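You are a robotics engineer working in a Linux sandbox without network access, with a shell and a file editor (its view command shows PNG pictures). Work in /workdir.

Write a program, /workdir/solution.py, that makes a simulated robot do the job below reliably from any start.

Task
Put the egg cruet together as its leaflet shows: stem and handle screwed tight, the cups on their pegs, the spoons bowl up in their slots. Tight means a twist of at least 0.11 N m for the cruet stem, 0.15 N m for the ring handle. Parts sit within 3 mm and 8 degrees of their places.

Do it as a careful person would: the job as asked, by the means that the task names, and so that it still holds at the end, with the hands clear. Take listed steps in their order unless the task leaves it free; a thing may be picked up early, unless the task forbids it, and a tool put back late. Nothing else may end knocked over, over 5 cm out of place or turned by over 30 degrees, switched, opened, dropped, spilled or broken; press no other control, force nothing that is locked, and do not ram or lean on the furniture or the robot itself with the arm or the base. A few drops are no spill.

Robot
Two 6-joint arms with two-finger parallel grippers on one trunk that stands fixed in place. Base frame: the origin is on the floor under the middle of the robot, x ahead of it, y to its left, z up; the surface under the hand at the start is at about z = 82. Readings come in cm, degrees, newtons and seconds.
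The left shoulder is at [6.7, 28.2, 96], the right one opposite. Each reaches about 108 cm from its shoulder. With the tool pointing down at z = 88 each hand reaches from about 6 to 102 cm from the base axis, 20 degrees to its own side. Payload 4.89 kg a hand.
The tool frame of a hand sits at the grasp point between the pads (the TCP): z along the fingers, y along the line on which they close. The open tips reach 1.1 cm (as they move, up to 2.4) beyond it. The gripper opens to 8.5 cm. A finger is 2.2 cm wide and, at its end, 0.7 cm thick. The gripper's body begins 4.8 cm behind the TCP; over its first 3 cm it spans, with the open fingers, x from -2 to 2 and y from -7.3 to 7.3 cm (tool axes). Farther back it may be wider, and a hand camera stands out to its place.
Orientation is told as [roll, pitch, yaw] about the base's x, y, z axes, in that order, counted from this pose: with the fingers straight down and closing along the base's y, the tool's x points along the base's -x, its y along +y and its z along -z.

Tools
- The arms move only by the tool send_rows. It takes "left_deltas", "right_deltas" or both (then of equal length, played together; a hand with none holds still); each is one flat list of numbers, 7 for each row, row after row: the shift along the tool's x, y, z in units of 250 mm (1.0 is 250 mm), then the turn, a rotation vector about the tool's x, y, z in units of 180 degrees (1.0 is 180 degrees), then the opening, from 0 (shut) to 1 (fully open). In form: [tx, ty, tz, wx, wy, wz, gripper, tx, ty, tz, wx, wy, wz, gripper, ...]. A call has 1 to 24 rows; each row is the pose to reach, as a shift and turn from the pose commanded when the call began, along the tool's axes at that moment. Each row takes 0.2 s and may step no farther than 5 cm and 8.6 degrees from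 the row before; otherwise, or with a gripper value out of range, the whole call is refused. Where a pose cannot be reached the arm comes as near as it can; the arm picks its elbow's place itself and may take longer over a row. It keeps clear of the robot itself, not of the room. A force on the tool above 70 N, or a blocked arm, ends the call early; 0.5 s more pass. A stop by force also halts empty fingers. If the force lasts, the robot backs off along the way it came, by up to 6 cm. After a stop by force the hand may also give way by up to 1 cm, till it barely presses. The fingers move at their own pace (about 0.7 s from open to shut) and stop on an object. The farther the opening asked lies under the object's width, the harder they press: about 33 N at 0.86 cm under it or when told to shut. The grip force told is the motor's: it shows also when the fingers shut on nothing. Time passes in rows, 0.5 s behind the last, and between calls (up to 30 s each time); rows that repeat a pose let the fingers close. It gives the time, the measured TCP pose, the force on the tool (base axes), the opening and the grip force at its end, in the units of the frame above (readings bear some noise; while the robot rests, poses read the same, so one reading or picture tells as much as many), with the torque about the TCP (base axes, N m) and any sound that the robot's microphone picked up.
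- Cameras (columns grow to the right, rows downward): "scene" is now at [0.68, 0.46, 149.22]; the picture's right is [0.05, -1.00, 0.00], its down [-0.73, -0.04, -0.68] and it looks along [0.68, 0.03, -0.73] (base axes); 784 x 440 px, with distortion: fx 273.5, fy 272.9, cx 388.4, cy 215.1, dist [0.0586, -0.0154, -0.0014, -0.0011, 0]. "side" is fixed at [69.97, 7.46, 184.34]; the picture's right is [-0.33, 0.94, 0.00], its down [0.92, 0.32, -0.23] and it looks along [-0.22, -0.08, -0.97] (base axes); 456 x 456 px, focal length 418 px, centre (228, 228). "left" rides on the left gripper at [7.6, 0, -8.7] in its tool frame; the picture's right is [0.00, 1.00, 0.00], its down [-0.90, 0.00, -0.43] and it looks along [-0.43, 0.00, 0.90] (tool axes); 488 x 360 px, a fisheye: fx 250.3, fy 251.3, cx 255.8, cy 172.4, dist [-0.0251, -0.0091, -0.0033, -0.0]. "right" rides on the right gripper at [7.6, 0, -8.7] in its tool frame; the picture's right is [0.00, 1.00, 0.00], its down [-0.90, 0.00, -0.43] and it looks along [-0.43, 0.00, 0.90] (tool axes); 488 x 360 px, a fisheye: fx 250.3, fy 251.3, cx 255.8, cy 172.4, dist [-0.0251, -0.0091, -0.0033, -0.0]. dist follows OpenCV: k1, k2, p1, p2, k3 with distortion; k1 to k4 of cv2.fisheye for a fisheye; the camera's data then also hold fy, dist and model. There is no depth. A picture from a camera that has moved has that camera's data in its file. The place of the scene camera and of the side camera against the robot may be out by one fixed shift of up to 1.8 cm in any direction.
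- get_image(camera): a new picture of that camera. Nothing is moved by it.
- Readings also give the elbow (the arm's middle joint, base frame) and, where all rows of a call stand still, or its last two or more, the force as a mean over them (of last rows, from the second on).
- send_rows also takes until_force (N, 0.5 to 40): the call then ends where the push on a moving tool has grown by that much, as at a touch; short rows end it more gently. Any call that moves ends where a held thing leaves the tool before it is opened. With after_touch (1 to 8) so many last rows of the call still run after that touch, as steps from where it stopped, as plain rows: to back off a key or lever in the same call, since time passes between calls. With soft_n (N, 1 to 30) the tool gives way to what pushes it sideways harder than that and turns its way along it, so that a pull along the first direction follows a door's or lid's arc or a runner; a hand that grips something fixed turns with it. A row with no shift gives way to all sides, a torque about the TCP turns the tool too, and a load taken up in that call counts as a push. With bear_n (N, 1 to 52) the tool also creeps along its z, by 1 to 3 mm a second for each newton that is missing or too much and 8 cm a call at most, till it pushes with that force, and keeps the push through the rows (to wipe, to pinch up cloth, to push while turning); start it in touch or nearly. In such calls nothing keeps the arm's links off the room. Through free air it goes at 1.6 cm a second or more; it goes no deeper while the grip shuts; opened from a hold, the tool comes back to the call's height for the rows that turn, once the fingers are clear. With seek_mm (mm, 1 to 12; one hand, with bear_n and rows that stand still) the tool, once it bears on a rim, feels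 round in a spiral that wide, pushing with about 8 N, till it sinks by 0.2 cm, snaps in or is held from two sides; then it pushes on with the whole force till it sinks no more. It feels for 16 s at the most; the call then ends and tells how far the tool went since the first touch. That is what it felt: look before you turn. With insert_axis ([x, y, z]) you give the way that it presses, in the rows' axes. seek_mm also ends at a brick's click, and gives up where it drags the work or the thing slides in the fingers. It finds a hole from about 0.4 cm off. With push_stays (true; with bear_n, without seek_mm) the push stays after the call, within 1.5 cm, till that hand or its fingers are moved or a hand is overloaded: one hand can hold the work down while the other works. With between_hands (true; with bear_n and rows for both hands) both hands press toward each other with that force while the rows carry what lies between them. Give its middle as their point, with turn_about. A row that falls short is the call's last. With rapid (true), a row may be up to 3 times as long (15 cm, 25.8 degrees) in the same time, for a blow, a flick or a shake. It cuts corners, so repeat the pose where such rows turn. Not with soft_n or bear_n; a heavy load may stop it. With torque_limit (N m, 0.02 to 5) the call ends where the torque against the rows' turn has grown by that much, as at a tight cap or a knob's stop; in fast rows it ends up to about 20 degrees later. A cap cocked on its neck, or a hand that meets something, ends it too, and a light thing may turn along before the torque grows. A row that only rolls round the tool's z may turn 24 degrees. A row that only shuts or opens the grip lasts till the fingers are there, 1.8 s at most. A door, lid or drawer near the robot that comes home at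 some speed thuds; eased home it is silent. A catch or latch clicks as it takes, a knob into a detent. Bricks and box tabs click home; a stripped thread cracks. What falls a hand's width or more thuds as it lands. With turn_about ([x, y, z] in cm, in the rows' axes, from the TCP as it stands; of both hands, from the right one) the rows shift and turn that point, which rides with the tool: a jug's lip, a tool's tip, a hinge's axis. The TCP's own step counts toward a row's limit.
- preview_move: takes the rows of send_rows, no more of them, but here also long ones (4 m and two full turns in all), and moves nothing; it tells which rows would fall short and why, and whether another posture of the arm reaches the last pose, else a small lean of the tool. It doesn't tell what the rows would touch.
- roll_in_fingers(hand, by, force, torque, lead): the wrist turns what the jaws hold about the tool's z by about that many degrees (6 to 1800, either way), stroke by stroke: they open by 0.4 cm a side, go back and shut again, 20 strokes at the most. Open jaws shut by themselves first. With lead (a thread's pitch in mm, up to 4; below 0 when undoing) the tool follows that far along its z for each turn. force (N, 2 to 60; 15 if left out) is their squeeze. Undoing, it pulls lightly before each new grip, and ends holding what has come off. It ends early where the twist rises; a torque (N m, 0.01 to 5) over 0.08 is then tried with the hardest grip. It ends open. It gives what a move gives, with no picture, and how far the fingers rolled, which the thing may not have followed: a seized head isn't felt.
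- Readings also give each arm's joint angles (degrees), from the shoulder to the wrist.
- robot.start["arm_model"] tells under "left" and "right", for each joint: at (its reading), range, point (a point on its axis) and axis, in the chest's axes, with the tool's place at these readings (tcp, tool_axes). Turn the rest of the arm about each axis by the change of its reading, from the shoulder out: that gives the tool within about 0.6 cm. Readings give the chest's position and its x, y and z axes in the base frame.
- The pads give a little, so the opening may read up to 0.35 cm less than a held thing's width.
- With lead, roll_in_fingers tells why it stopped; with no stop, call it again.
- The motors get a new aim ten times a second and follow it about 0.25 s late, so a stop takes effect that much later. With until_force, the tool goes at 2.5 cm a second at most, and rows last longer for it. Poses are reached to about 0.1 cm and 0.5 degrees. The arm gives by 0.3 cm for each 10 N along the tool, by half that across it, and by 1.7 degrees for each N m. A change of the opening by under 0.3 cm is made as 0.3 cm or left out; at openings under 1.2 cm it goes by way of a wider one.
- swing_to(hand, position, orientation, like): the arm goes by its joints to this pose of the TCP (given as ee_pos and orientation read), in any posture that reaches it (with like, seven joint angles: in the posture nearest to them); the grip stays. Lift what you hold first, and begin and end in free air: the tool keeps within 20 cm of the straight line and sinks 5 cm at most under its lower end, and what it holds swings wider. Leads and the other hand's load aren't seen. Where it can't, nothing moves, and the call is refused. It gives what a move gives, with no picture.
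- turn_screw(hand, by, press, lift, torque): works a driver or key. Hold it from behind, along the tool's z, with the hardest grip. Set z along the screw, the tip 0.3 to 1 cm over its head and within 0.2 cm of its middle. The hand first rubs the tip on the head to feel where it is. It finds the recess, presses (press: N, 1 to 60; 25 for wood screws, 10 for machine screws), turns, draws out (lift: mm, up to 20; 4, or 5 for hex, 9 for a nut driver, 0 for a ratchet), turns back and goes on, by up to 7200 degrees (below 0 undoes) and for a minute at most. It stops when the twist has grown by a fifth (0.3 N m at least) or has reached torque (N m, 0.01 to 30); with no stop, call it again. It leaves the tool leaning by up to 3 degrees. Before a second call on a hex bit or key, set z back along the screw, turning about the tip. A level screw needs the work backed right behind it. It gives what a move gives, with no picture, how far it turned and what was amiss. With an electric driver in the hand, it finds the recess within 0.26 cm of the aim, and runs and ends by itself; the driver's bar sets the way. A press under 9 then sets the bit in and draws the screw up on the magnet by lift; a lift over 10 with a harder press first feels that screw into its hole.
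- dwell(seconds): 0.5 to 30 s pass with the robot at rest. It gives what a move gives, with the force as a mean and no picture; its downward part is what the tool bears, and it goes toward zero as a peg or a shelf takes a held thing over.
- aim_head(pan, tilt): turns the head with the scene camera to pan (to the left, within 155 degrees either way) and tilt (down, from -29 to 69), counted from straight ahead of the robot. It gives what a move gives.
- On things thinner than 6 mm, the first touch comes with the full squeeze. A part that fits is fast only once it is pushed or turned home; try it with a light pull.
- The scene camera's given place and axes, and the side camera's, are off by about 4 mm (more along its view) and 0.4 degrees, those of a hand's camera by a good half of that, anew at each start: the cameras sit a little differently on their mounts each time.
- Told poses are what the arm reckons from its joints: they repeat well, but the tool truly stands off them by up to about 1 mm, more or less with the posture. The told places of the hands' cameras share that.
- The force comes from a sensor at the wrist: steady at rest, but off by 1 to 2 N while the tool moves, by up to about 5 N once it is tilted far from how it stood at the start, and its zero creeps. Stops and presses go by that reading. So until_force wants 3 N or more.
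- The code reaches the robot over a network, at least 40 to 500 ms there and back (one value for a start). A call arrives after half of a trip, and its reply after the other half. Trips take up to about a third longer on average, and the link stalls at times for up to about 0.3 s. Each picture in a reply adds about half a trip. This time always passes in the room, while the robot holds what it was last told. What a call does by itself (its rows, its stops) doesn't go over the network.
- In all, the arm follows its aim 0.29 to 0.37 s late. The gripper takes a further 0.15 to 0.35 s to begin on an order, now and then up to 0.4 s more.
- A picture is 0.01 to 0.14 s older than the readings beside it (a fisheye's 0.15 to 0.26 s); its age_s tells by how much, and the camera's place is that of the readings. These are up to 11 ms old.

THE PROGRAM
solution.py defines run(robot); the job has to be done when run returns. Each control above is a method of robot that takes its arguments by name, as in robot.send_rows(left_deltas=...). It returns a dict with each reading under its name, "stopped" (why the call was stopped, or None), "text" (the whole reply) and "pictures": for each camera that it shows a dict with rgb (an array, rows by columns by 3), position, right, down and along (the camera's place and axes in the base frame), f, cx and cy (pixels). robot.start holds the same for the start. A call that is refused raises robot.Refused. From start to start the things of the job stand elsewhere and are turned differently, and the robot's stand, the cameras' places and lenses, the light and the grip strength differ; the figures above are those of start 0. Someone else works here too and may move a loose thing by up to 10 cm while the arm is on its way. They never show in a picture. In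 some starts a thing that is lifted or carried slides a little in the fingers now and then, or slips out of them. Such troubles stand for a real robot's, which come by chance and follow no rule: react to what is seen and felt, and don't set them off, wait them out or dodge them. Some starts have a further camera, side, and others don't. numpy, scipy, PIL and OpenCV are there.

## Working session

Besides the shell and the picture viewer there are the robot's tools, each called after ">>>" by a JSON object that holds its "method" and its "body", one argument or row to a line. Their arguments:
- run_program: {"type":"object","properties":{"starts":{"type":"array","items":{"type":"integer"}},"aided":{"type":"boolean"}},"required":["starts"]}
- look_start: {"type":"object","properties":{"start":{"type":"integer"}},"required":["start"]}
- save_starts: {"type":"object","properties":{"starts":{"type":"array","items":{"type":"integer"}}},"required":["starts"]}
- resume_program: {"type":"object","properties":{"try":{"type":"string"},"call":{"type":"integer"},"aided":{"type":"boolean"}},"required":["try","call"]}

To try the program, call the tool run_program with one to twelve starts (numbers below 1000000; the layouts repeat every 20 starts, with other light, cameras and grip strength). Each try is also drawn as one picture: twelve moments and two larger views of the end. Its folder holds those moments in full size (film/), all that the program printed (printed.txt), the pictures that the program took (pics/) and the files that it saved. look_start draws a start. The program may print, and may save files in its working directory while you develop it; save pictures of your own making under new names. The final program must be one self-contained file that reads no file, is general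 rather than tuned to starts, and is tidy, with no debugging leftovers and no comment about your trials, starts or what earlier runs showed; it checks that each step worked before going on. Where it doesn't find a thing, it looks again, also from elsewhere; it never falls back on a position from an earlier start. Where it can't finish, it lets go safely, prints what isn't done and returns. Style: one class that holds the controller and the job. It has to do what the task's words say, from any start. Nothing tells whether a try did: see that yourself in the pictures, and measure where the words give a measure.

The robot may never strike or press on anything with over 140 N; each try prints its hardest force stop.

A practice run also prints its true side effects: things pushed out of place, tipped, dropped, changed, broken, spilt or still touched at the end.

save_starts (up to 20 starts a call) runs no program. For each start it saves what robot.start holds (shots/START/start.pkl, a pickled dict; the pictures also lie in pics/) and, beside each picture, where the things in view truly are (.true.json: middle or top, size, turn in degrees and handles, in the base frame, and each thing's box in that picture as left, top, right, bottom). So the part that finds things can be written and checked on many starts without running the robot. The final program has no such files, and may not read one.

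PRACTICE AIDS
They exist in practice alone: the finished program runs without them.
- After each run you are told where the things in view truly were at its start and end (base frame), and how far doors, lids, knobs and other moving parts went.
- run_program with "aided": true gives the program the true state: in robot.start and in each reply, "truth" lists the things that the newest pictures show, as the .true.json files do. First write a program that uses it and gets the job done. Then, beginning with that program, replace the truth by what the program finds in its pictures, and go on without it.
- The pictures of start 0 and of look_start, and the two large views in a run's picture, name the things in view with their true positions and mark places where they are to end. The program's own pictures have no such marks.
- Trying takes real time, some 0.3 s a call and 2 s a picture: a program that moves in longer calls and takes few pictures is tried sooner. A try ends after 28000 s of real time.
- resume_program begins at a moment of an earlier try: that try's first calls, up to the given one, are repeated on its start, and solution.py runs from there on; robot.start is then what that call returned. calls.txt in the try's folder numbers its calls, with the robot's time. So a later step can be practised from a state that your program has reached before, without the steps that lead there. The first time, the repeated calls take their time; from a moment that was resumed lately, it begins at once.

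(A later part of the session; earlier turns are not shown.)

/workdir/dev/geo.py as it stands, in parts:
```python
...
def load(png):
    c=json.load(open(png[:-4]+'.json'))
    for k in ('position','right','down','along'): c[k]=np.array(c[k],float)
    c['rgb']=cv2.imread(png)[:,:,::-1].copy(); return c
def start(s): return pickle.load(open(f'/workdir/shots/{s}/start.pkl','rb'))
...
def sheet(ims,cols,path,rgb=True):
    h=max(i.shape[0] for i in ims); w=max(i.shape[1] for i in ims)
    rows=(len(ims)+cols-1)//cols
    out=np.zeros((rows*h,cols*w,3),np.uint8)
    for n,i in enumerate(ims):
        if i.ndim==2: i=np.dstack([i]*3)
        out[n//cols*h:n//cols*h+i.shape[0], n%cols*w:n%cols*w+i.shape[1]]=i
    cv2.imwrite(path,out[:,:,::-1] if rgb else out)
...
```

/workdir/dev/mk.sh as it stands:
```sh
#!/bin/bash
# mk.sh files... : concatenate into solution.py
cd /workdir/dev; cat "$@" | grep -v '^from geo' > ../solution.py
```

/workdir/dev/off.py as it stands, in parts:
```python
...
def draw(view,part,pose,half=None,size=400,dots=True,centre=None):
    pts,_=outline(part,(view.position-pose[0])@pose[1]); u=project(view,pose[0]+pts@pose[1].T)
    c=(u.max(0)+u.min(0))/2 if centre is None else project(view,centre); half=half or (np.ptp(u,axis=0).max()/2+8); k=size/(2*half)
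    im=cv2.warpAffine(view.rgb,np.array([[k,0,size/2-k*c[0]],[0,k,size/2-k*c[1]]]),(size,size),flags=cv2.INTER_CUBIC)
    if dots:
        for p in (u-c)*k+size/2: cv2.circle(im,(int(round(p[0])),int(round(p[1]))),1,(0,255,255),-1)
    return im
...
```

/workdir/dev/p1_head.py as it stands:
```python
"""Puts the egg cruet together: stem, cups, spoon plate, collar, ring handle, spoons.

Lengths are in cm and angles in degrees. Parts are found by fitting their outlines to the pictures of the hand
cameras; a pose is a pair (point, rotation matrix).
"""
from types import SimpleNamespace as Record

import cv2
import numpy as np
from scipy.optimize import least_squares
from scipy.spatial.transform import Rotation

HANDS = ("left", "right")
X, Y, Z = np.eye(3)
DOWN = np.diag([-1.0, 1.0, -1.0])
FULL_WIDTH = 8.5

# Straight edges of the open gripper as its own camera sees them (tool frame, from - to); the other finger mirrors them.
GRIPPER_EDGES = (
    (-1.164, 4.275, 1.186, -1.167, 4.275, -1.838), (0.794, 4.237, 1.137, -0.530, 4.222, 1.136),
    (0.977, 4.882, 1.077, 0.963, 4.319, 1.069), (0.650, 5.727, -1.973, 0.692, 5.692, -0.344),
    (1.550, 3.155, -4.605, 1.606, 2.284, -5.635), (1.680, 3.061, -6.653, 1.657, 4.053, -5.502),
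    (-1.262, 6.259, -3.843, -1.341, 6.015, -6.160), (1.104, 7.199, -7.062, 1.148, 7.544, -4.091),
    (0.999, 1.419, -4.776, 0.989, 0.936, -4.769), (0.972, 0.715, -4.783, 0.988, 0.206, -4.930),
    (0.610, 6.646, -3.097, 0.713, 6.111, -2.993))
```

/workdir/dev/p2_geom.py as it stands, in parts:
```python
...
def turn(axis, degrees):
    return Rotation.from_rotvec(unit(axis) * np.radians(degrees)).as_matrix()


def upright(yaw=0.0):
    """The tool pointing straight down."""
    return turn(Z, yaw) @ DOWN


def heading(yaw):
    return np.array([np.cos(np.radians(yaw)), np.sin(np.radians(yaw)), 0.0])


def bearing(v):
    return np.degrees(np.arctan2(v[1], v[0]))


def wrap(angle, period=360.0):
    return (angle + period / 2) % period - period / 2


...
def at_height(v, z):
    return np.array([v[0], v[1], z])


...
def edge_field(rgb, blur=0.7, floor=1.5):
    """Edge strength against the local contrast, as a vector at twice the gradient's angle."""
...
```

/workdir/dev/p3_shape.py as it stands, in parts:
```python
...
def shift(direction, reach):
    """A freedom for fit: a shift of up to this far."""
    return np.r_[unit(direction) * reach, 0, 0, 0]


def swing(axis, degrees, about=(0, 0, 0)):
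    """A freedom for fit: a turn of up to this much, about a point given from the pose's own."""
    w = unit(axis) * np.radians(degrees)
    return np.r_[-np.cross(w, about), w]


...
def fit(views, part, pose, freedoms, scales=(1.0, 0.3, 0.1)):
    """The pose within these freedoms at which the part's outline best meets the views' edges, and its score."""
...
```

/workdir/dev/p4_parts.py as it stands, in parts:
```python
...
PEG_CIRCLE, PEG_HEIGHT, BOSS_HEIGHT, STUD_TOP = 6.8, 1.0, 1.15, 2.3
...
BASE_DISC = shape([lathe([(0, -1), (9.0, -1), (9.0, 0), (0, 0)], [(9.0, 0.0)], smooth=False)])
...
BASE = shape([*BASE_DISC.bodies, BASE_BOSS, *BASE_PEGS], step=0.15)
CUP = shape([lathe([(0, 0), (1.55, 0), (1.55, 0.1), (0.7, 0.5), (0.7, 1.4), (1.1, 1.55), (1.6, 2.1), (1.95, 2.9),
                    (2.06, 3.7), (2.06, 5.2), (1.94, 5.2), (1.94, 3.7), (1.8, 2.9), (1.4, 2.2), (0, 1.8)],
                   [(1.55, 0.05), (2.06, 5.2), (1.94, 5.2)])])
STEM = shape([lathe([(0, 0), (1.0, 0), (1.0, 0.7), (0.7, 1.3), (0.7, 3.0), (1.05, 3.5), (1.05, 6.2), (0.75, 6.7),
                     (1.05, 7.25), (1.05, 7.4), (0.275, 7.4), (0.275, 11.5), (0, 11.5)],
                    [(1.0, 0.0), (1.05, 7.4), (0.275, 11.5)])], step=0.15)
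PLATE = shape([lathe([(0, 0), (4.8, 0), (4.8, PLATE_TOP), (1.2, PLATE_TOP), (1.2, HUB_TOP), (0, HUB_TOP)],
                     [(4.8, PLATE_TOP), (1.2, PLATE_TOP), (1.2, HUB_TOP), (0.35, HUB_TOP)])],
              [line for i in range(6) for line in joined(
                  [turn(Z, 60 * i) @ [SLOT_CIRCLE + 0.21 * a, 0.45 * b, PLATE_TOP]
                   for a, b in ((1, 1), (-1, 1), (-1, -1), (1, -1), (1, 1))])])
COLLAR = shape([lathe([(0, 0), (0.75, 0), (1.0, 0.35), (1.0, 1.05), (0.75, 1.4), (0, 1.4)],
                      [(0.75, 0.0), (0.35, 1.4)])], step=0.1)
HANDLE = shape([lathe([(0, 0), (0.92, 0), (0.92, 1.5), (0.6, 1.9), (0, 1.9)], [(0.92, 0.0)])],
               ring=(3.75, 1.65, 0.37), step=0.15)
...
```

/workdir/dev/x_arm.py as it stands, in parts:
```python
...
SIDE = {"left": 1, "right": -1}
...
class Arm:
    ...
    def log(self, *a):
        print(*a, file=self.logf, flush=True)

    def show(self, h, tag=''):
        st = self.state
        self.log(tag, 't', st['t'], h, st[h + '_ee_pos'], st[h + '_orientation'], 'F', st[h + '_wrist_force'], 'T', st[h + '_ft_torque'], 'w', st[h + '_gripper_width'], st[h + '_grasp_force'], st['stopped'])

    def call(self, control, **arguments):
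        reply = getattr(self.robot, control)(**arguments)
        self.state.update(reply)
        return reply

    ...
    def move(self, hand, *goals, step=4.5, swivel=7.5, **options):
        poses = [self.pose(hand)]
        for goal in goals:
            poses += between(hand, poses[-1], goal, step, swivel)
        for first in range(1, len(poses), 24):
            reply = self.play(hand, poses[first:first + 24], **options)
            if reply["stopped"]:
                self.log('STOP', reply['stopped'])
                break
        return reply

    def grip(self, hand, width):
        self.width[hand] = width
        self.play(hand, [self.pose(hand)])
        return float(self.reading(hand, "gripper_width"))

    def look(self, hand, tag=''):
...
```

```bash
cd /workdir/dev; cat > x_exp.py <<'E'

np.set_printoptions(suppress=True, precision=2, linewidth=200)
I3 = np.eye(3)
MID = {'cruet stem': 5.75, 'plated egg cup': 2.6, 'slotted spoon plate': 0.8, 'gilt collar': 0.7, 'ring handle': 2.9, 'egg spoon': 5.05}


class Exp(Arm):
    def things(self, name):
        return [t for t in self.robot.start['truth'] if t['name'] == name]

    def true(self, name, near, h='scene'):
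        ts = [t for t in self.call('get_image', camera=h)['truth'] if t['name'] == name]
        if ts:
            t = min(ts, key=lambda t: np.linalg.norm(np.array(t['centre']) - near)); self.log('TRUE', name, t['centre'], t['yaw'], t['tilt'], t['foot_top_z'])

    def foot(self, t):
        return np.array([*t['centre'][:2], t['foot_top_z'][0]])

    def over(self, h, p, yaw, z=103):
        a = self.pose(h)
        self.move(h, (at_height(a[0], max(z, a[0][2])), a[1]), (at_height(p, max(z, p[2])), upright(yaw)), (np.array(p, float), upright(yaw)))

    def park(self, h):
        self.over(h, np.array([50, 40 * SIDE[h], 110.]), 0)

    def base(self, h, c, z=98):
        V = []
        for yaw in (-60, 0, 60):
            self.over(h, at_height(c, z), yaw); V.append(self.look(h, 'base'))
        pose, sc = fit(V, BASE_DISC, (at_height(c, 83.3), I3), [shift(X, 1), shift(Y, 1), shift(Z, .5)])
        pose, sc = max((fit(V, BASE, (pose[0], turn(Z, a)), [swing(Z, 5)], (1,)) for a in range(0, 60, 10)), key=lambda r: r[1])
        pose, sc = fit(V, BASE, pose, [shift(X, .2), shift(Y, .2), shift(Z, .3), swing(Z, 2)])
        self.log('base', h, pose[0], bearing(pose[1][:, 0]), sc)
        return pose

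    def locate(self, h, part, pose, z, yaw, tag, spin=0):
        V = []
        for back in (6, 0):
            self.over(h, at_height(pose[0], z) + back * heading(yaw), yaw); V.append(self.look(h, tag))
        pose, sc = fit(V, part, pose, [shift(X, .4), shift(Y, .4), shift(Z, .15)] + ([swing(Z, spin)] if spin else []))
        self.log('locate', tag, pose[0], bearing(pose[1][:, 0]), sc)
        return pose, V

    def inhand(self, h, part, rel, tag):
        v = self.look(h, tag); p, R = v.tool
        pose = (p + R @ rel[0], R @ rel[1])
        got, sc = fit([v], part, pose, [shift(R[:, 0], .2), shift(R[:, 1], .15)])
        self.log('inhand', tag, (got[0] - pose[0]) @ R, sc)
        return v
E
cat > e5.py <<'E'
def run(robot):
    b = Exp(robot); c = np.array([68.5, -5.8, 83.4]); h = 'left'
    b.look('left'); b.look('right'); b.park('right')
    base = b.base(h, c)
    pose, V = b.locate(h, STEM, (b.foot(b.things('cruet stem')[0]), I3), 99, 0, 'stem')
    b.grip(h, 4.0)
    b.move(h, (pose[0] + 7.2 * Z, upright(0))); b.show(h, 'at'); b.look(h, 'stem_at')
    b.grip(h, 0); b.show(h, 'shut')
    p, R = b.pose(h); rel = ((pose[0] - p) @ R, R.T @ pose[1]); b.log('rel', rel[0])
    b.inhand(h, STEM, rel, 'stem_shut')
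    b.move(h, (p + 2 * Z, R), step=.5); b.show(h, 'lifted')
    b.over(h, at_height(c, 104) + [-12, 0, 0], 0, 106)
    b.inhand(h, STEM, rel, 'stem_air')
    b.move('right', (at_height(c, 104) + [-12, -17, 0], turn(X, 70) @ upright(-90))); b.show('right'); b.look('right', 'side'); b.park('right')
    R = upright(0); goal = base[0] + (STUD_TOP + 0.5) * Z - R @ rel[0]
    b.over(h, goal, 0); b.move(h, (goal, R)); b.show(h, 'hover'); b.log('goal', goal)
    b.inhand(h, STEM, rel, 'stem_hover')
    b.move(h, (goal - 2.0 * Z, R), step=.15, until_force=5); b.show(h, 'touch'); b.log(b.state['text'])
    b.look(h, 'stem_touch'); b.true('cruet stem', c)
    b.log(b.call('roll_in_fingers', hand=h, by=1800, force=20, torque=0.14, lead=1.0)['text']); b.show(h, 'rolled')
    b.look(h, 'stem_rolled'); b.true('cruet stem', c)
E
./mk.sh p1_head.py p2_geom.py p3_shape.py p4_parts.py x_arm.py x_exp.py e5.py; python3 -c "
import pickle; print(pickle.load(open('../shots/17/start.pkl','rb')).keys())"
```

```text
dict_keys(['stopped', 'text', 't', 'left_ee_pos', 'left_orientation', 'left_wrist_force', 'left_ft_torque', 'left_gripper_width', 'left_grasp_force', 'left_joint angles', 'left_elbow', 'right_ee_pos', 'right_orientation', 'right_wrist_force', 'right_ft_torque', 'right_gripper_width', 'right_grasp_force', 'right_joint angles', 'right_elbow', 'chest position', 'chest axes', 'head pan, tilt', 'pictures', 'arm_model'])
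```

>>> {"method": "run_program", "body": {
  "starts": [17],
  "aided": true
}}

```text
start 17: the program ran to its end; ended at 114 s after 33 calls; force stops 0; side effects: none; picture: runs/008_start17/film.png
truly, at the start (base frame, cm): plated egg cup middle [75.4, -22.0, 85.6], turned -84.0 degrees; plated egg cup middle [76.2, -29.6, 85.6], turned -84.0 degrees; plated egg cup middle [72.3, -44.4, 84.6], turned -104.0 degrees; plated egg cup middle [69.4, -22.7, 85.6], turned -84.0 degrees; plated egg cup middle [68.4, -30.6, 85.6], turned -167.0 degrees; plated egg cup middle [71.0, -37.8, 85.6], turned -84.0 degrees; slotted spoon plate middle [59.6, 11.7, 83.7], turned -83.0 degrees; gilt collar middle [60.3, 26.8, 83.6], turned -61.0 degrees; egg spoon middle [66.0, 30.9, 88.6], turned -83.0 degrees; egg spoon middle [66.6, 26.9, 88.6], turned -83.0 degrees; egg spoon middle [67.1, 22.9, 88.6], turned -83.0 degrees; egg spoon middle [67.6, 19.0, 88.6], turned -83.0 degrees; egg spoon middle [68.1, 15.0, 88.6], turned -83.0 degrees; egg spoon middle [68.6, 11.0, 88.6], turned -83.0 degrees; cruet stem middle [56.5, 30.6, 88.6], turned -83.0 degrees; ring handle middle [57.8, 20.2, 85.8], turned -83.0 degrees
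truly, at the end (base frame, cm): plated egg cup middle [75.4, -22.0, 85.6], turned -84.0 degrees; plated egg cup middle [76.2, -29.6, 85.6], turned -84.0 degrees; plated egg cup middle [72.3, -44.4, 84.6], turned -104.0 degrees; plated egg cup middle [69.4, -22.7, 85.6], turned -84.0 degrees; plated egg cup middle [68.4, -30.6, 85.6], turned -167.0 degrees; plated egg cup middle [71.0, -37.8, 85.6], turned -84.0 degrees; slotted spoon plate middle [59.6, 11.7, 83.7], turned -83.0 degrees; gilt collar middle [60.3, 26.8, 83.6], turned -61.0 degrees; egg spoon middle [66.0, 30.9, 88.6], turned -83.0 degrees; egg spoon middle [66.6, 26.9, 88.6], turned -83.0 degrees; egg spoon middle [67.1, 22.9, 88.6], turned -83.0 degrees; egg spoon middle [67.6, 19.0, 88.6], turned -83.0 degrees; egg spoon middle [68.1, 15.0, 88.6], turned -83.0 degrees; egg spoon middle [68.6, 11.0, 88.6], turned -83.0 degrees; cruet stem middle [68.9, -5.7, 90.4], turned -74.0 degrees; ring handle middle [57.8, 20.2, 85.8], turned -83.0 degrees
```

```bash
cd /workdir/runs/008_start17; cat log.txt | cut -c1-900; cd ../../dev; cat >> off.py <<'E'
def lv(f):
    v=Record(**pickle.load(open(f,'rb'))); v.field=edge_field(v.rgb)*v.valid[...,None]; return v
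def lvs(run,pat='*'): return [lv(f) for f in sorted(glob.glob(f'/workdir/runs/{run}/v[0-9][0-9][0-9]_{pat}.pkl'))]
E
python3 -c "
from off import *
V=lvs('008_start17')[5:]
sheet([(v.rgb*(0.6+0.4*v.valid[...,None])).astype(np.uint8) for v in V if 1][1:9],4,'../v/a.png')"
```

```text
mount left 0.9294117647058824 [ 7.48  0.1  -8.78]
mount right 0.7647058823529411 [ 7.49  0.27 -8.42]
base left [68.97 -5.72 83.31] 35.76936480267589 0.895531603558935
locate stem [56.52 30.6  82.75] 0.0 0.9721141165851982
at t 20.5 left [56.52, 30.61, 89.96] [0.3, 0.1, 0.0] F [0.1, -0.1, 0.2] T [0.02, 0.0, 0.03] w 4.05 0.0 None
shut t 21.9 left [56.52, 30.62, 89.96] [0.2, 0.1, 0.0] F [-0.3, -0.2, 0.2] T [0.02, -0.04, 0.04] w 2.09 24.1 None
rel [-0.02 -0.05  7.21]
inhand stem_shut [-0.08  0.02 -0.  ] 1.0725422633351882
lifted t 23.4 left [56.52, 30.61, 91.96] [0.3, 0.1, 0.0] F [-0.1, -0.4, -1.3] T [0.07, -0.03, -0.01] w 2.09 24.9 None
inhand stem_air [-0.1   0.01 -0.  ] 1.2245213656116887
 t 31.0 right [56.52, -22.83, 104.01] [0.1, 69.7, -89.7] F [-2.0, -2.8, 0.1] T [0.17, -0.17, -0.26] w 8.51 0.0 None
hover t 38.3 left [68.96, -5.7, 93.3] [-0.2, 0.1, 0.0] F [-0.1, 0.3, -0.7] T [-0.05, -0.03, 0.03] w 2.09 24.9 None
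goal [68.95 -5.67 93.31]
inhand stem_hover [-0.11  0.01 -0.  ] 1.0092503726420061
STOP stopped in row 12 (left hand): the force on the tool changed by as much as was asked; the commanded pose now lies on the row's line, as far along as the tool got
touch t 41.3 left [68.96, -5.64, 91.97] [0.2, -0.4, 0.0] F [-0.7, -0.5, -0.1] T [0.03, -0.1, 0.01] w 2.09 24.8 stopped in row 12 (left hand): the force on the tool changed by as much as was asked; the commanded pose now lies on the row's line, as far along as the tool got
t: 41.3
left_ee_pos: [68.96, -5.64, 91.97]
left_orientation: [0.2, -0.4, 0.0]
left_wrist_force: [-0.7, -0.5, -0.1]
left_ft_torque: [0.03, -0.1, 0.01]
left_gripper_width: 2.09
left_grasp_force: 24.8
left_joint angles: [27.4, 44.6, 0.0, 60.3, 105.2, 90.4, 27.5]
left_elbow: [32.23, 27.61, 126.2]
right_ee_pos: [49.93, -39.94, 109.91]
right_orientation: [0.3, 0.1, -0.3]
right_wrist_force: [-0.1, 0.1, -0.4]
right_ft_torque: [-0.02, -0.03, 0.01]
right_gripper_width: 8.51
right_grasp_force: 0.2
right_joint angles: [-15.2, -9.6, 0.0, 105.2, 95.4, 89.8, -14.9]
right_elbow: [-0.7, -39.5, 137.9]
left joints allow a turn about the tool's z of: [200.0, -140.0]
chest position: [0.01, 0.01, 96.0]
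chest axes: [[1.0, 0.0, 0.0], [0.0, 1.0, 0.0], [0.0, 0.0, 1.0]]
head pan, tilt: [-0.2, 44.4]
stopped in row 12 (left hand): the force on the tool changed by as much as was asked; the commanded pose now lies on the row's line, as far along as the tool got
TRUE cruet stem [68.9, -5.7, 90.7] -82.0 0 [84.9, 96.4]
t: 113.7
left_ee_pos: [68.96, -5.6, 91.65]
left_orientation: [0.3, 0.2, -117.0]
left_wrist_force: [-0.2, -0.5, 0.3]
left_mean force: [-0.07, -0.15, 0.42]
left_ft_torque: [0.08, -0.07, 0.0]
left_gripper_width: 3.17
left_grasp_force: 0.1
left_joint angles: [27.4, 44.7, 0.0, 60.8, 105.8, 90.2, -89.6]
left_elbow: [32.23, 27.61, 126.2]
right_ee_pos: [49.93, -39.94, 109.9]
right_orientation: [0.3, 0.1, -0.3]
right_wrist_force: [-0.2, -0.3, -0.8]
right_mean force: [-0.24, -0.16, -0.83]
right_ft_torque: [0.05, -0.05, -0.01]
right_gripper_width: 8.51
right_grasp_force: 0.2
right_joint angles: [-15.2, -9.6, 0.0, 105.2, 95.4, 89.8, -14.9]
right_elbow: [-0.7, -39.5, 137.9]
chest position: [0.01, 0.01, 96.0]
chest axes: [[1.0, 0.0, 0.0], [0.0, 1.0, 0.0], [0.0, 0.0, 1.0]]
head pan, tilt: [-0.2, 44.4]
fingers rolled: 1026.0
strokes: 8
stopped: the twist at the wrist rose to the torque asked for
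rolled t 113.7 left [68.96, -5.6, 91.65] [0.3, 0.2, -117.0] F [-0.2, -0.5, 0.3] T [0.08, -0.07, 0.0] w 3.17 0.1 the twist at the wrist rose to the torque asked for
TRUE cruet stem [68.9, -5.7, 90.4] -74.0 0 [84.6, 96.1]
```

View /workdir/v/a.png

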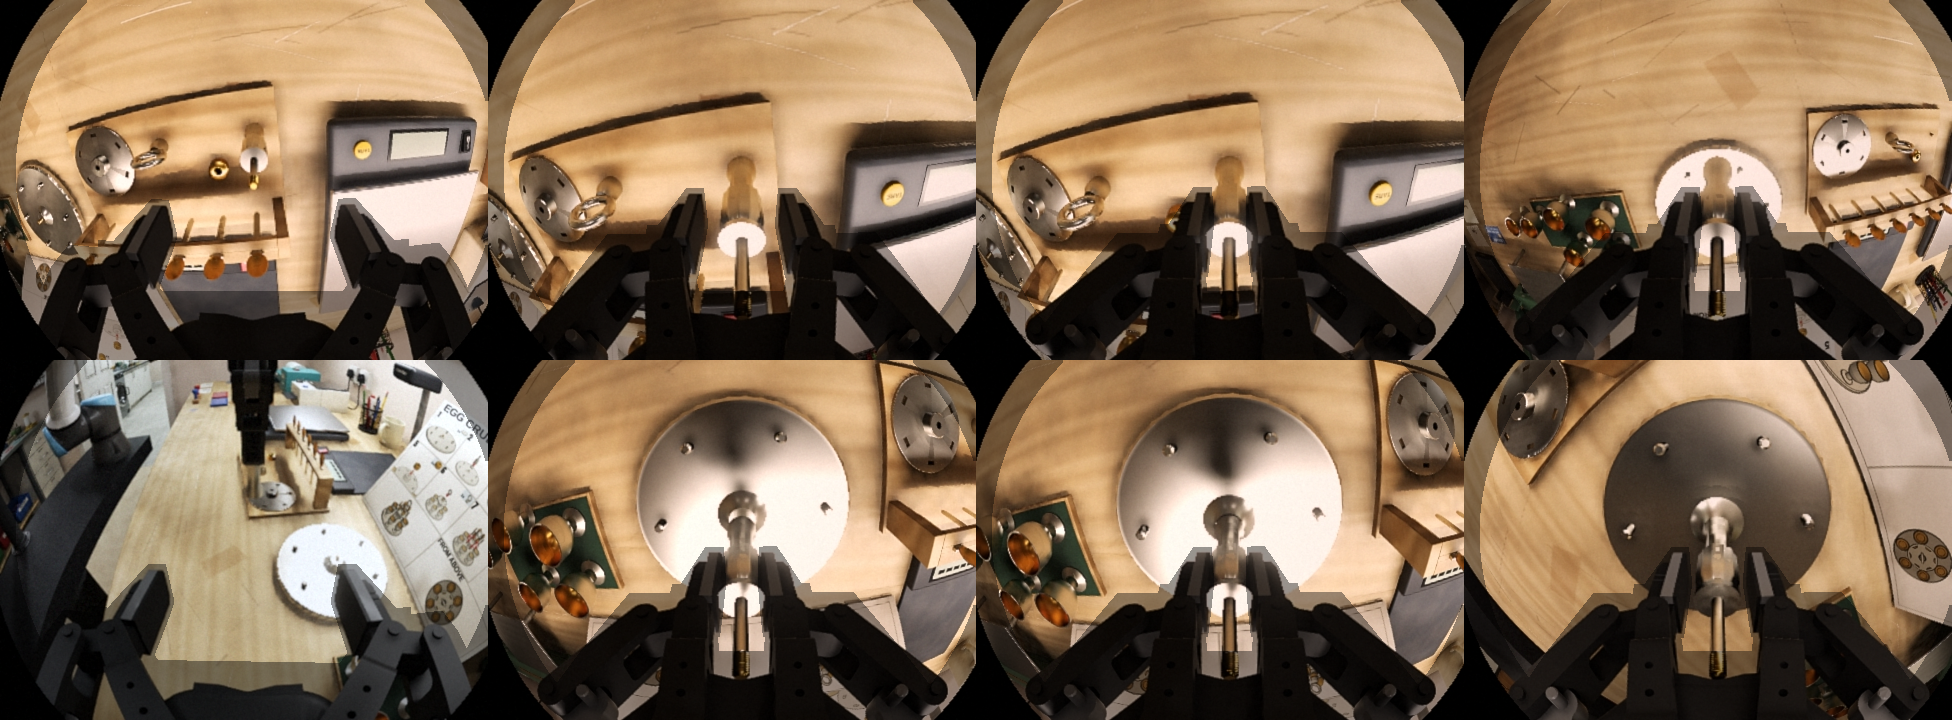

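```bash
cd /workdir/dev; tail -4 ../runs/008_start17/calls.txt | cut -c1-200; cat >> x_exp.py <<'E'

    def refresh(self):
        self.robot.start['truth'] = self.call('get_image', camera='scene')['truth']

    def torque(self, h, n=4):
        return np.array([self.call('dwell', seconds=0.5)[h + '_ft_torque'][2] for _ in range(n)])

    def take(self, h, part, pose, zlook, yaw, tcp, width, tag, spin=0, shut=0, lean=I3):
        pose, V = self.locate(h, part, pose, zlook, yaw, tag, spin)
        self.grip(h, width)
        if spin: yaw = yaw + wrap(bearing(pose[1][:, 0]) - yaw, 180 if part is not PLATE else 1e-6)
        self.move(h, (pose[0] + (tcp + 3) * Z, lean @ upright(yaw))); self.move(h, (pose[0] + tcp * Z, lean @ upright(yaw))); self.look(h, tag + '_at')
        self.grip(h, shut); self.show(h, 'shut')
        p, R = self.pose(h); rel = ((pose[0] - p) @ R, R.T @ pose[1]); self.log('rel', rel[0])
        self.inhand(h, part, rel, tag + '_shut')
        return rel

    def put(self, h, part, rel, seat, yaw, above, tag, z=103, width=None):
        R = upright(yaw); goal = seat + above * Z - R @ rel[0]
        self.over(h, goal, yaw, z); self.move(h, (goal, R)); self.log('goal', goal); self.show(h, 'hover')
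        self.inhand(h, part, rel, tag + '_hover')
        self.move(h, (goal - (above + .3) * Z, R), step=.3, until_force=5); self.show(h, 'touch'); self.log('left over', self.pose(h)[0] - goal + above * Z)
        self.look(h, tag + '_touch')
        if width:
            self.grip(h, width); p, R = self.pose(h); self.move(h, (p + 6 * Z, R)); self.look(h, tag + '_done')
E
sed -i "s/self.log('STOP', reply\['stopped'\])/self.log('STOP', reply['stopped'][:80])/; s/st\[h + '_grasp_force'\], st\['stopped'\])/st[h + '_grasp_force'])/" x_arm.py
cat > e6.py <<'E'
def run(robot):
    b = Exp(robot); c = np.array([68.97, -5.72, 83.31]); h = 'left'
    b.log('free', b.torque(h, 6))
    b.grip(h, 0); p, R = b.pose(h)
    for i in range(6):
        b.log(i, b.state['left_orientation'], b.torque(h, 3), b.state['left_gripper_width'])
        b.call('send_rows', left_deltas=[0, 0, 0, 0, 0, 1 / 180, 0])
    b.true('cruet stem', c)
    b.grip(h, 8.5); b.move(h, (p + 12 * Z, R)); b.park(h); b.look(h); b.refresh()
    h = 'right'; b.look(h)
    base = b.base(h, c, 101); az = bearing(base[1][:, 0])
    cups = b.things('plated egg cup')
    for i, (t, yaw) in enumerate(((cups[0], 0), (cups[2], 0))):
        rel = b.take(h, CUP, (b.foot(t), I3), 95, yaw, 5.1, 5.6, 'cup')
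        a = az + 180 + 60 * i
        seat = base[0] + PEG_CIRCLE * heading(a) + [0.15 * i, 0, 0]
        b.put(h, CUP, rel, seat, wrap(a + 180), 1.5, 'cup', width=5.6); b.true('plated egg cup', seat); b.log('seat', seat)
    b.park(h); h = 'left'; b.refresh()
    t = b.things('slotted spoon plate')[0]
    rel = b.take(h, PLATE, (b.foot(t), turn(Z, t['yaw'])), 95, 0, 2.85, 4.0, 'plate', spin=30)
    have = bearing((upright(0) @ rel[1])[:, 0]); yaw = wrap(35.77 + 30 - have, 60)
    b.put(h, PLATE, rel, at_height(c, 91.9), yaw, 4.6, 'plate', width=4.0); b.true('slotted spoon plate', c)
    t = b.things('gilt collar')[0]
    rel = b.take(h, COLLAR, (b.foot(t), I3), 97, 0, 2.55, 3.6, 'collar')
    b.put(h, COLLAR, rel, at_height(c, 93.5), 0, 3.0, 'collar', width=4.0); b.true('gilt collar', c)
    t = b.things('ring handle')[0]
    rel = b.take(h, HANDLE, (b.foot(t), turn(Z, t['yaw'])), 97, 90, 6.0, 3.0, 'handle', spin=10)
E
sed -i "s/if spin: yaw = yaw + wrap(bearing(pose\[1\]\[:, 0\]) - yaw, 180 if part is not PLATE else 1e-6)/if spin and part is not PLATE: yaw = yaw + wrap(bearing(pose[1][:, 0]) - yaw, 180)/" x_exp.py
./mk.sh p1_head.py p2_geom.py p3_shape.py p4_parts.py x_arm.py x_exp.py e6.py
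```

```text
30 41.4 s get_image
31 113.7 s roll_in_fingers
32 113.8 s get_image
33 113.9 s get_image
```

>>> {"method": "resume_program", "body": {
  "try": "008_start17",
  "call": 33,
  "aided": true
}}

```text
start 17: the program ran to its end; ended at 256 s after 132 calls; force stops 0; side effects: cruet handle is still touched; picture: runs/009_start17/film.png
truly, at the start (base frame, cm): plated egg cup middle [75.4, -22.0, 85.6], turned -84.0 degrees; plated egg cup middle [76.2, -29.6, 85.6], turned -84.0 degrees; plated egg cup middle [72.3, -44.4, 84.6], turned -104.0 degrees; plated egg cup middle [69.4, -22.7, 85.6], turned -84.0 degrees; plated egg cup middle [68.4, -30.6, 85.6], turned -167.0 degrees; plated egg cup middle [71.0, -37.8, 85.6], turned -84.0 degrees; slotted spoon plate middle [59.6, 11.7, 83.7], turned -83.0 degrees; gilt collar middle [60.3, 26.8, 83.6], turned -61.0 degrees; egg spoon middle [66.0, 30.9, 88.6], turned -83.0 degrees; egg spoon middle [66.6, 26.9, 88.6], turned -83.0 degrees; egg spoon middle [67.1, 22.9, 88.6], turned -83.0 degrees; egg spoon middle [67.6, 19.0, 88.6], turned -83.0 degrees; egg spoon middle [68.1, 15.0, 88.6], turned -83.0 degrees; egg spoon middle [68.6, 11.0, 88.6], turned -83.0 degrees; cruet stem middle [56.5, 30.6, 88.6], turned -83.0 degrees; ring handle middle [57.8, 20.2, 85.8], turned -83.0 degrees
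truly, at the end (base frame, cm): plated egg cup middle [63.3, -9.6, 86.0], turned -37.0 degrees; plated egg cup middle [76.2, -29.6, 85.6], turned -84.0 degrees; plated egg cup middle [69.6, -12.4, 86.0], turned -9.0 degrees; plated egg cup middle [69.4, -22.7, 85.6], turned -84.0 degrees; plated egg cup middle [68.4, -30.6, 85.6], turned -167.0 degrees; plated egg cup middle [71.0, -37.8, 85.6], turned -84.0 degrees; slotted spoon plate middle [68.9, -5.7, 92.9], turned -111.0 degrees; gilt collar middle [69.0, -5.7, 94.4], turned -83.0 degrees; egg spoon middle [66.0, 30.9, 88.6], turned -83.0 degrees; egg spoon middle [66.6, 26.9, 88.6], turned -83.0 degrees; egg spoon middle [67.1, 22.9, 88.6], turned -83.0 degrees; egg spoon middle [67.6, 19.0, 88.6], turned -83.0 degrees; egg spoon middle [68.1, 15.0, 88.6], turned -83.0 degrees; egg spoon middle [68.6, 11.0, 88.6], turned -83.0 degrees; cruet stem middle [68.9, -5.7, 90.4], turned -78.0 degrees; ring handle middle [57.8, 20.2, 85.8], turned -81.0 degrees
```

```bash
cd /workdir/runs/009_start17; cat log.txt | cut -c1-170; cd ../../dev; ls ../runs/009_start17/*.pkl | xargs -n1 basename | tr '\n' ' '
```

```text
free [0. 0. 0. 0. 0. 0.]
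0 [0.4, 0.2, -117.0] [ 0.    0.   -0.01] 2.05
1 [0.3, 0.2, -117.7] [0.14 0.1  0.1 ] 2.05
2 [0.3, 0.3, -118.6] [0.16 0.12 0.1 ] 2.05
3 [0.2, 0.3, -119.5] [0.16 0.12 0.11] 2.05
4 [0.2, 0.3, -120.4] [0.17 0.14 0.14] 2.05
5 [0.2, 0.3, -121.7] [0.18 0.14 0.13] 2.05
TRUE cruet stem [68.9, -5.7, 90.4] -78.0 0 [84.6, 96.1]
mount left 0.9470588235294117 [ 7.49  0.1  -8.8 ]
mount right 0.7235294117647059 [ 7.49  0.26 -8.43]
base right [68.89 -5.65 83.48] 35.476878514559196 0.6531359320253924
locate cup [ 75.3  -22.03  83.15] 0.0 0.9055967820345561
shut t 173.2 right [75.3, -21.98, 88.23] [0.1, -0.3, 0.2] F [-0.3, 0.2, -0.1] T [-0.01, -0.06, -0.02] w 4.16 24.5
rel [ 0.03 -0.06  5.08]
inhand cup_shut [0.08 0.05 0.  ] 0.8958237708193383
goal [63.34 -9.53 90.07]
hover t 177.2 right [63.44, -9.57, 90.36] [-0.3, 0.0, 35.2] F [2.0, -4.0, 14.0] T [-0.04, -0.13, -0.06] w 4.11 23.8
inhand cup_hover [ 0.07 -0.03 -0.  ] 0.22673865644881216
STOP stopped in row 3 (right hand): the force on the tool changed by as much as was a
touch t 178.6 right [63.37, -9.53, 89.84] [-0.1, 0.1, 35.4] F [2.3, -0.4, -0.3] T [-0.05, -0.18, 0.01] w 4.0 21.0
left over [0.03 0.   1.27]
TRUE plated egg cup [63.3, -9.6, 86.0] -37.0 0 [83.4, 88.6]
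seat [63.36 -9.6  83.48]
locate cup [ 72.26 -44.41  82.2 ] 0.0 0.8840326336849503
shut t 191.2 right [72.29, -44.42, 87.27] [0.4, -0.3, 0.0] F [-0.2, 0.1, -0.3] T [-0.04, -0.04, 0.02] w 4.07 24.9
rel [ 0.06 -0.02  5.07]
inhand cup_shut [ 0.24 -0.03 -0.  ] 0.7411217671799756
goal [ 69.66 -12.36  90.06]
hover t 196.8 right [69.64, -12.42, 90.07] [0.4, 0.3, 95.8] F [-0.4, -0.1, -0.4] T [0.01, -0.08, 0.0] w 4.07 24.5
inhand cup_hover [ 0.22 -0.02 -0.  ] 0.7886582264975822
STOP stopped in row 7 (right hand): the force on the tool changed by as much as was a
touch t 199.1 right [69.65, -12.35, 88.67] [0.2, 0.3, 95.3] F [-0.6, -0.3, 0.2] T [0.04, -0.08, 0.02] w 4.07 24.6
left over [-0.01  0.01  0.11]
TRUE plated egg cup [69.6, -12.4, 86.0] -9.0 0 [83.4, 88.6]
seat [ 69.69 -12.42  83.48]
locate plate [59.67 11.7  82.89] -86.24627354861471 0.6389322470354764
shut t 215.9 left [59.64, 11.71, 85.72] [0.1, 0.3, -0.5] F [0.1, -0.5, -0.1] T [0.08, -0.05, 0.03] w 2.35 25.2
rel [-0.05 -0.01  2.83]
inhand plate_shut [0.05 0.   0.  ] 0.5213150142861
goal [68.93 -5.69 99.33]
hover t 219.7 left [68.92, -5.73, 99.3] [0.3, 0.1, -28.6] F [0.0, -0.6, -0.7] T [0.09, 0.0, 0.01] w 2.35 25.0
inhand plate_hover [ 0.07  0.01 -0.  ] 0.4508276222170912
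STOP stopped in row 17 (left hand): the force on the tool changed by as much as was a
touch t 223.9 left [68.94, -5.66, 94.94] [-0.1, -0.2, -28.6] F [-0.4, -0.5, 0.9] T [0.12, -0.09, 0.01] w 2.35 24.7
left over [0.01 0.03 0.21]
TRUE slotted spoon plate [68.9, -5.7, 92.9] -111.0 0 [92.1, 93.7]
locate collar [60.31 26.8  82.78] 0.0 0.6631562683270854
shut t 236.4 left [60.32, 26.77, 85.32] [-0.1, 0.0, -0.3] F [-0.7, -1.4, 0.1] T [0.19, -0.09, 0.0] w 2.09 24.7
rel [0.01 0.03 2.54]
inhand collar_shut [-0.1  -0.07 -0.  ] 0.7584966548368864
goal [68.98 -5.75 99.04]
hover t 240.8 left [68.98, -5.75, 99.05] [0.2, -0.3, -0.2] F [0.3, -0.8, -0.5] T [0.12, 0.02, 0.0] w 2.05 24.8
inhand collar_hover [-0.03  0.07  0.  ] 0.8370862598934666
STOP stopped in row 5 (left hand): the force on the tool changed by as much as was as
touch t 242.5 left [69.01, -5.72, 98.33] [0.2, -0.2, -0.2] F [0.0, -0.6, 0.0] T [0.11, 0.0, -0.01] w 2.05 24.4
left over [0.03 0.03 2.29]
TRUE gilt collar [69.0, -5.7, 94.4] -83.0 0 [93.7, 95.1]
locate handle [57.92 20.12 82.74] -81.06728789506884 0.62695716849046
shut t 255.6 left [57.88, 20.13, 88.72] [-0.2, -0.1, 99.0] F [0.3, -0.9, 0.2] T [0.14, 0.03, 0.01] w 0.73 24.9
rel [ 0.03 -0.02  5.98]
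inhand handle_shut [-0.05 -0.01  0.  ] 0.8261349166606947
v001_left_.pkl v002_right_.pkl v003_right_base.pkl v004_right_base.pkl v005_right_base.pkl v006_right_cup.pkl v007_right_cup.pkl v008_right_cup_at.pkl v009_right_cup_shut.pkl v010_right_cup_hover.pkl v011_right_cup_touch.pkl v012_right_cup_done.pkl v013_right_cup.pkl v014_right_cup.pkl v015_right_cup_at.pkl v016_right_cup_shut.pkl v017_right_cup_hover.pkl v018_right_cup_touch.pkl v019_right_cup_done.pkl v020_left_plate.pkl v021_left_plate.pkl v022_left_plate_at.pkl v023_left_plate_shut.pkl v024_left_plate_hover.pkl v025_left_plate_touch.pkl v026_left_plate_done.pkl v027_left_collar.pkl v028_left_collar.pkl v029_left_collar_at.pkl v030_left_collar_shut.pkl v031_left_collar_hover.pkl v032_left_collar_touch.pkl v033_left_collar_done.pkl v034_left_handle.pkl v035_left_handle.pkl v036_left_handle_at.pkl v037_left_handle_shut.pkl 
```

```bash
cd /workdir/dev; python3 -c "
from off import *
V=[v for p in ('*cup_shut','*cup_hover','*cup_done','*plate_shut','*plate_hover','*plate_done','*collar_shut','*collar_hover','*collar_done','*handle_at','*handle_shut') for v in lvs('009_start17',p)[:1]]
sheet([v.rgb for v in V],4,'../v/a.png')"
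```

```text
(no output)
```

View /workdir/v/a.png

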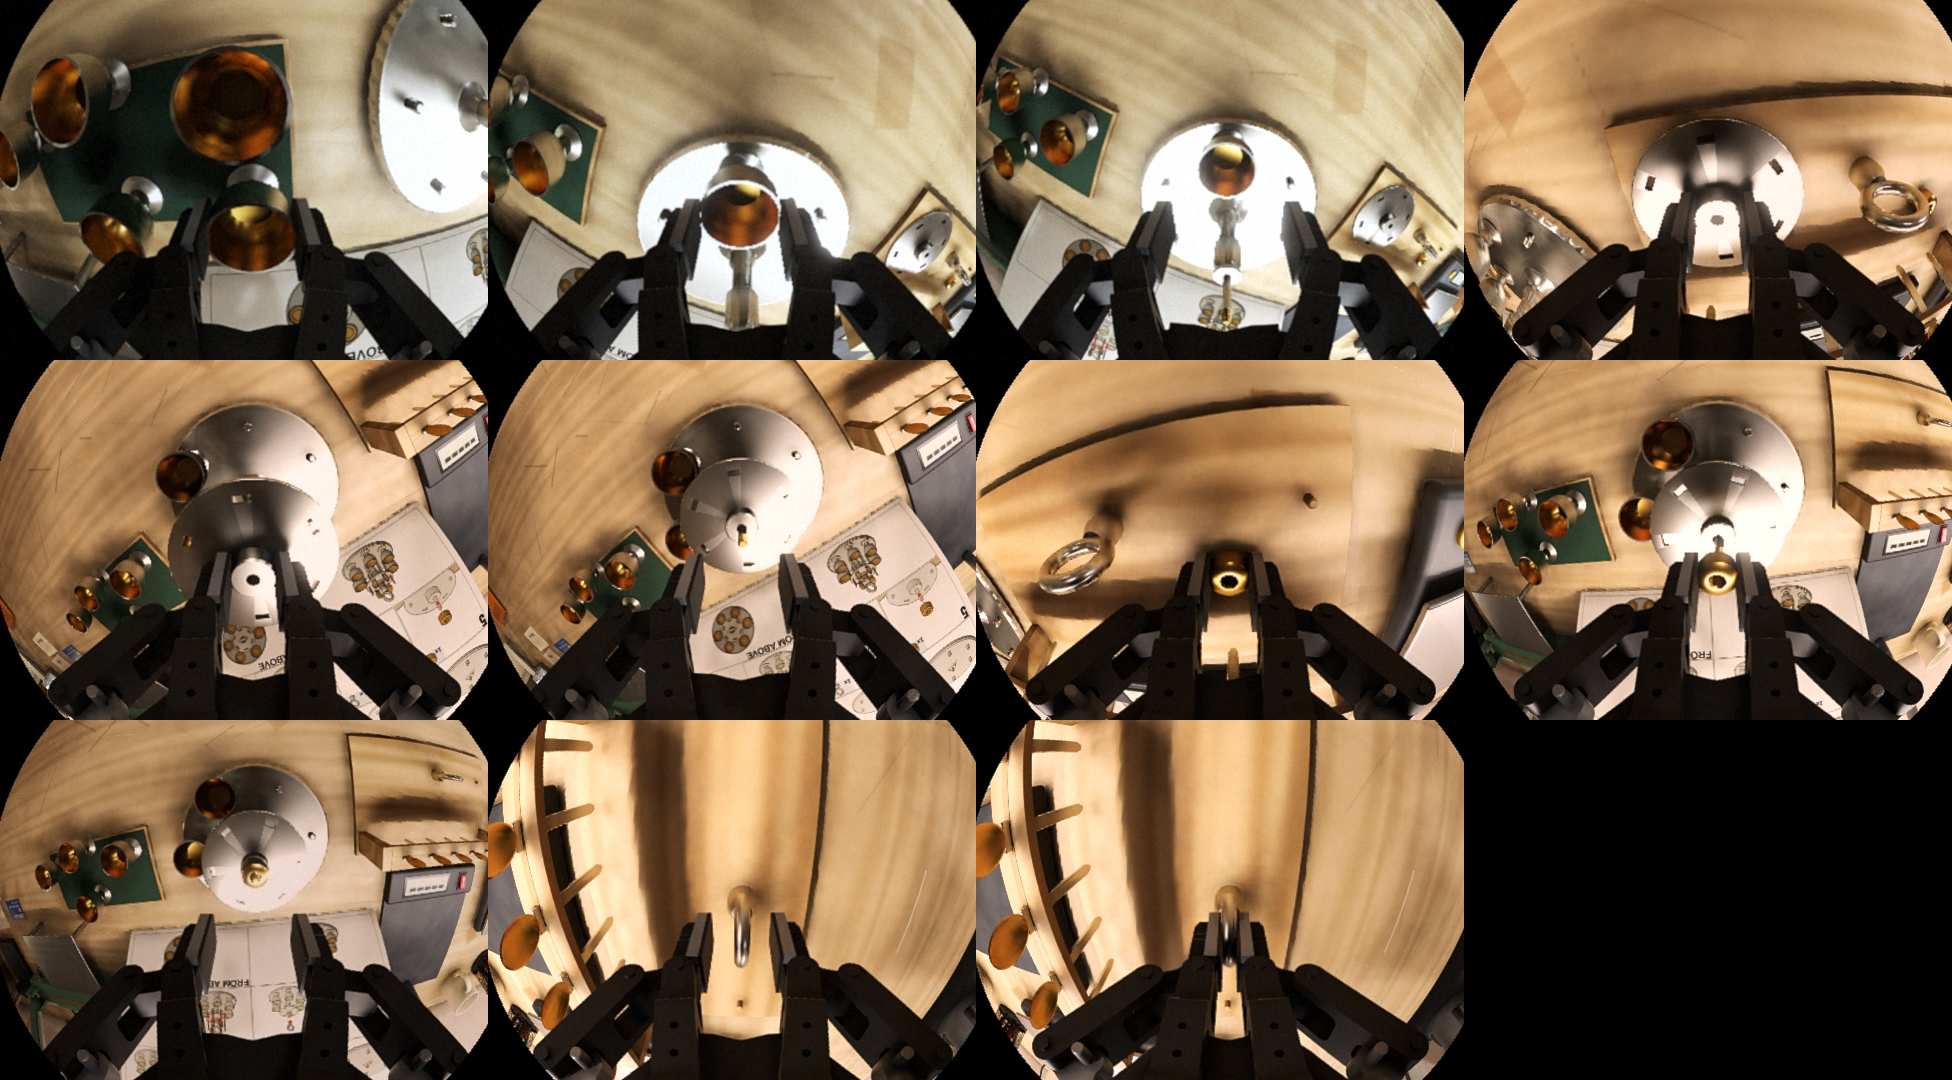

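```bash
cd /workdir/dev
cat > t7.py <<'E'
from off import *
R='009_start17'; I3=np.eye(3); ims=[]
for part,p0,ids in ((CUP,[75.4,-22,83],range(6,10)),(CUP,[72.3,-44.4,82],range(13,17)),(PLATE,[59.6,11.7,82.9],range(20,24)),(COLLAR,[60.3,26.8,82.9],range(27,31)),(HANDLE,[57.8,20.2,82.9],range(34,38))):
    V=[lv(glob.glob(f'../runs/{R}/v{i:03d}_*')[0]) for i in ids]; A=turn(Z,-83)
    for v in V:
        fr=[shift(X,.3),shift(Y,.3)]+([swing(Z,5)] if part in(PLATE,HANDLE) else [])
        p,s=fit([v],part,(np.array(p0,float),A),fr); q,s2=fit([v],part,p,fr+[shift(p[0]-v.position,.4)])
        print(p[0]-p0,round(s,2),'|',q[0]-p0,round(s2,2),round(bearing(q[1][:,0]),1))
    q,s=fit(V[:3],part,p,fr+[shift(Z,.3)]); print('  all',q[0]-p0,round(s,2))
    ims+=[draw(V[1],part,q),draw(V[2],part,q)]
sheet(ims,5,'../v/a.png')
E
python3 t7.py
```

```text
Traceback (most recent call last):
  File "/workdir/dev/t7.py", line 6, in <module>
    fr=[shift(X,.3),shift(Y,.3)]+([swing(Z,5)] if part in(PLATE,HANDLE) else [])
                                                  ^^^^^^^^^^^^^^^^^^^^^
ValueError: operands could not be broadcast together with shapes (6,2) (15,2) 
```

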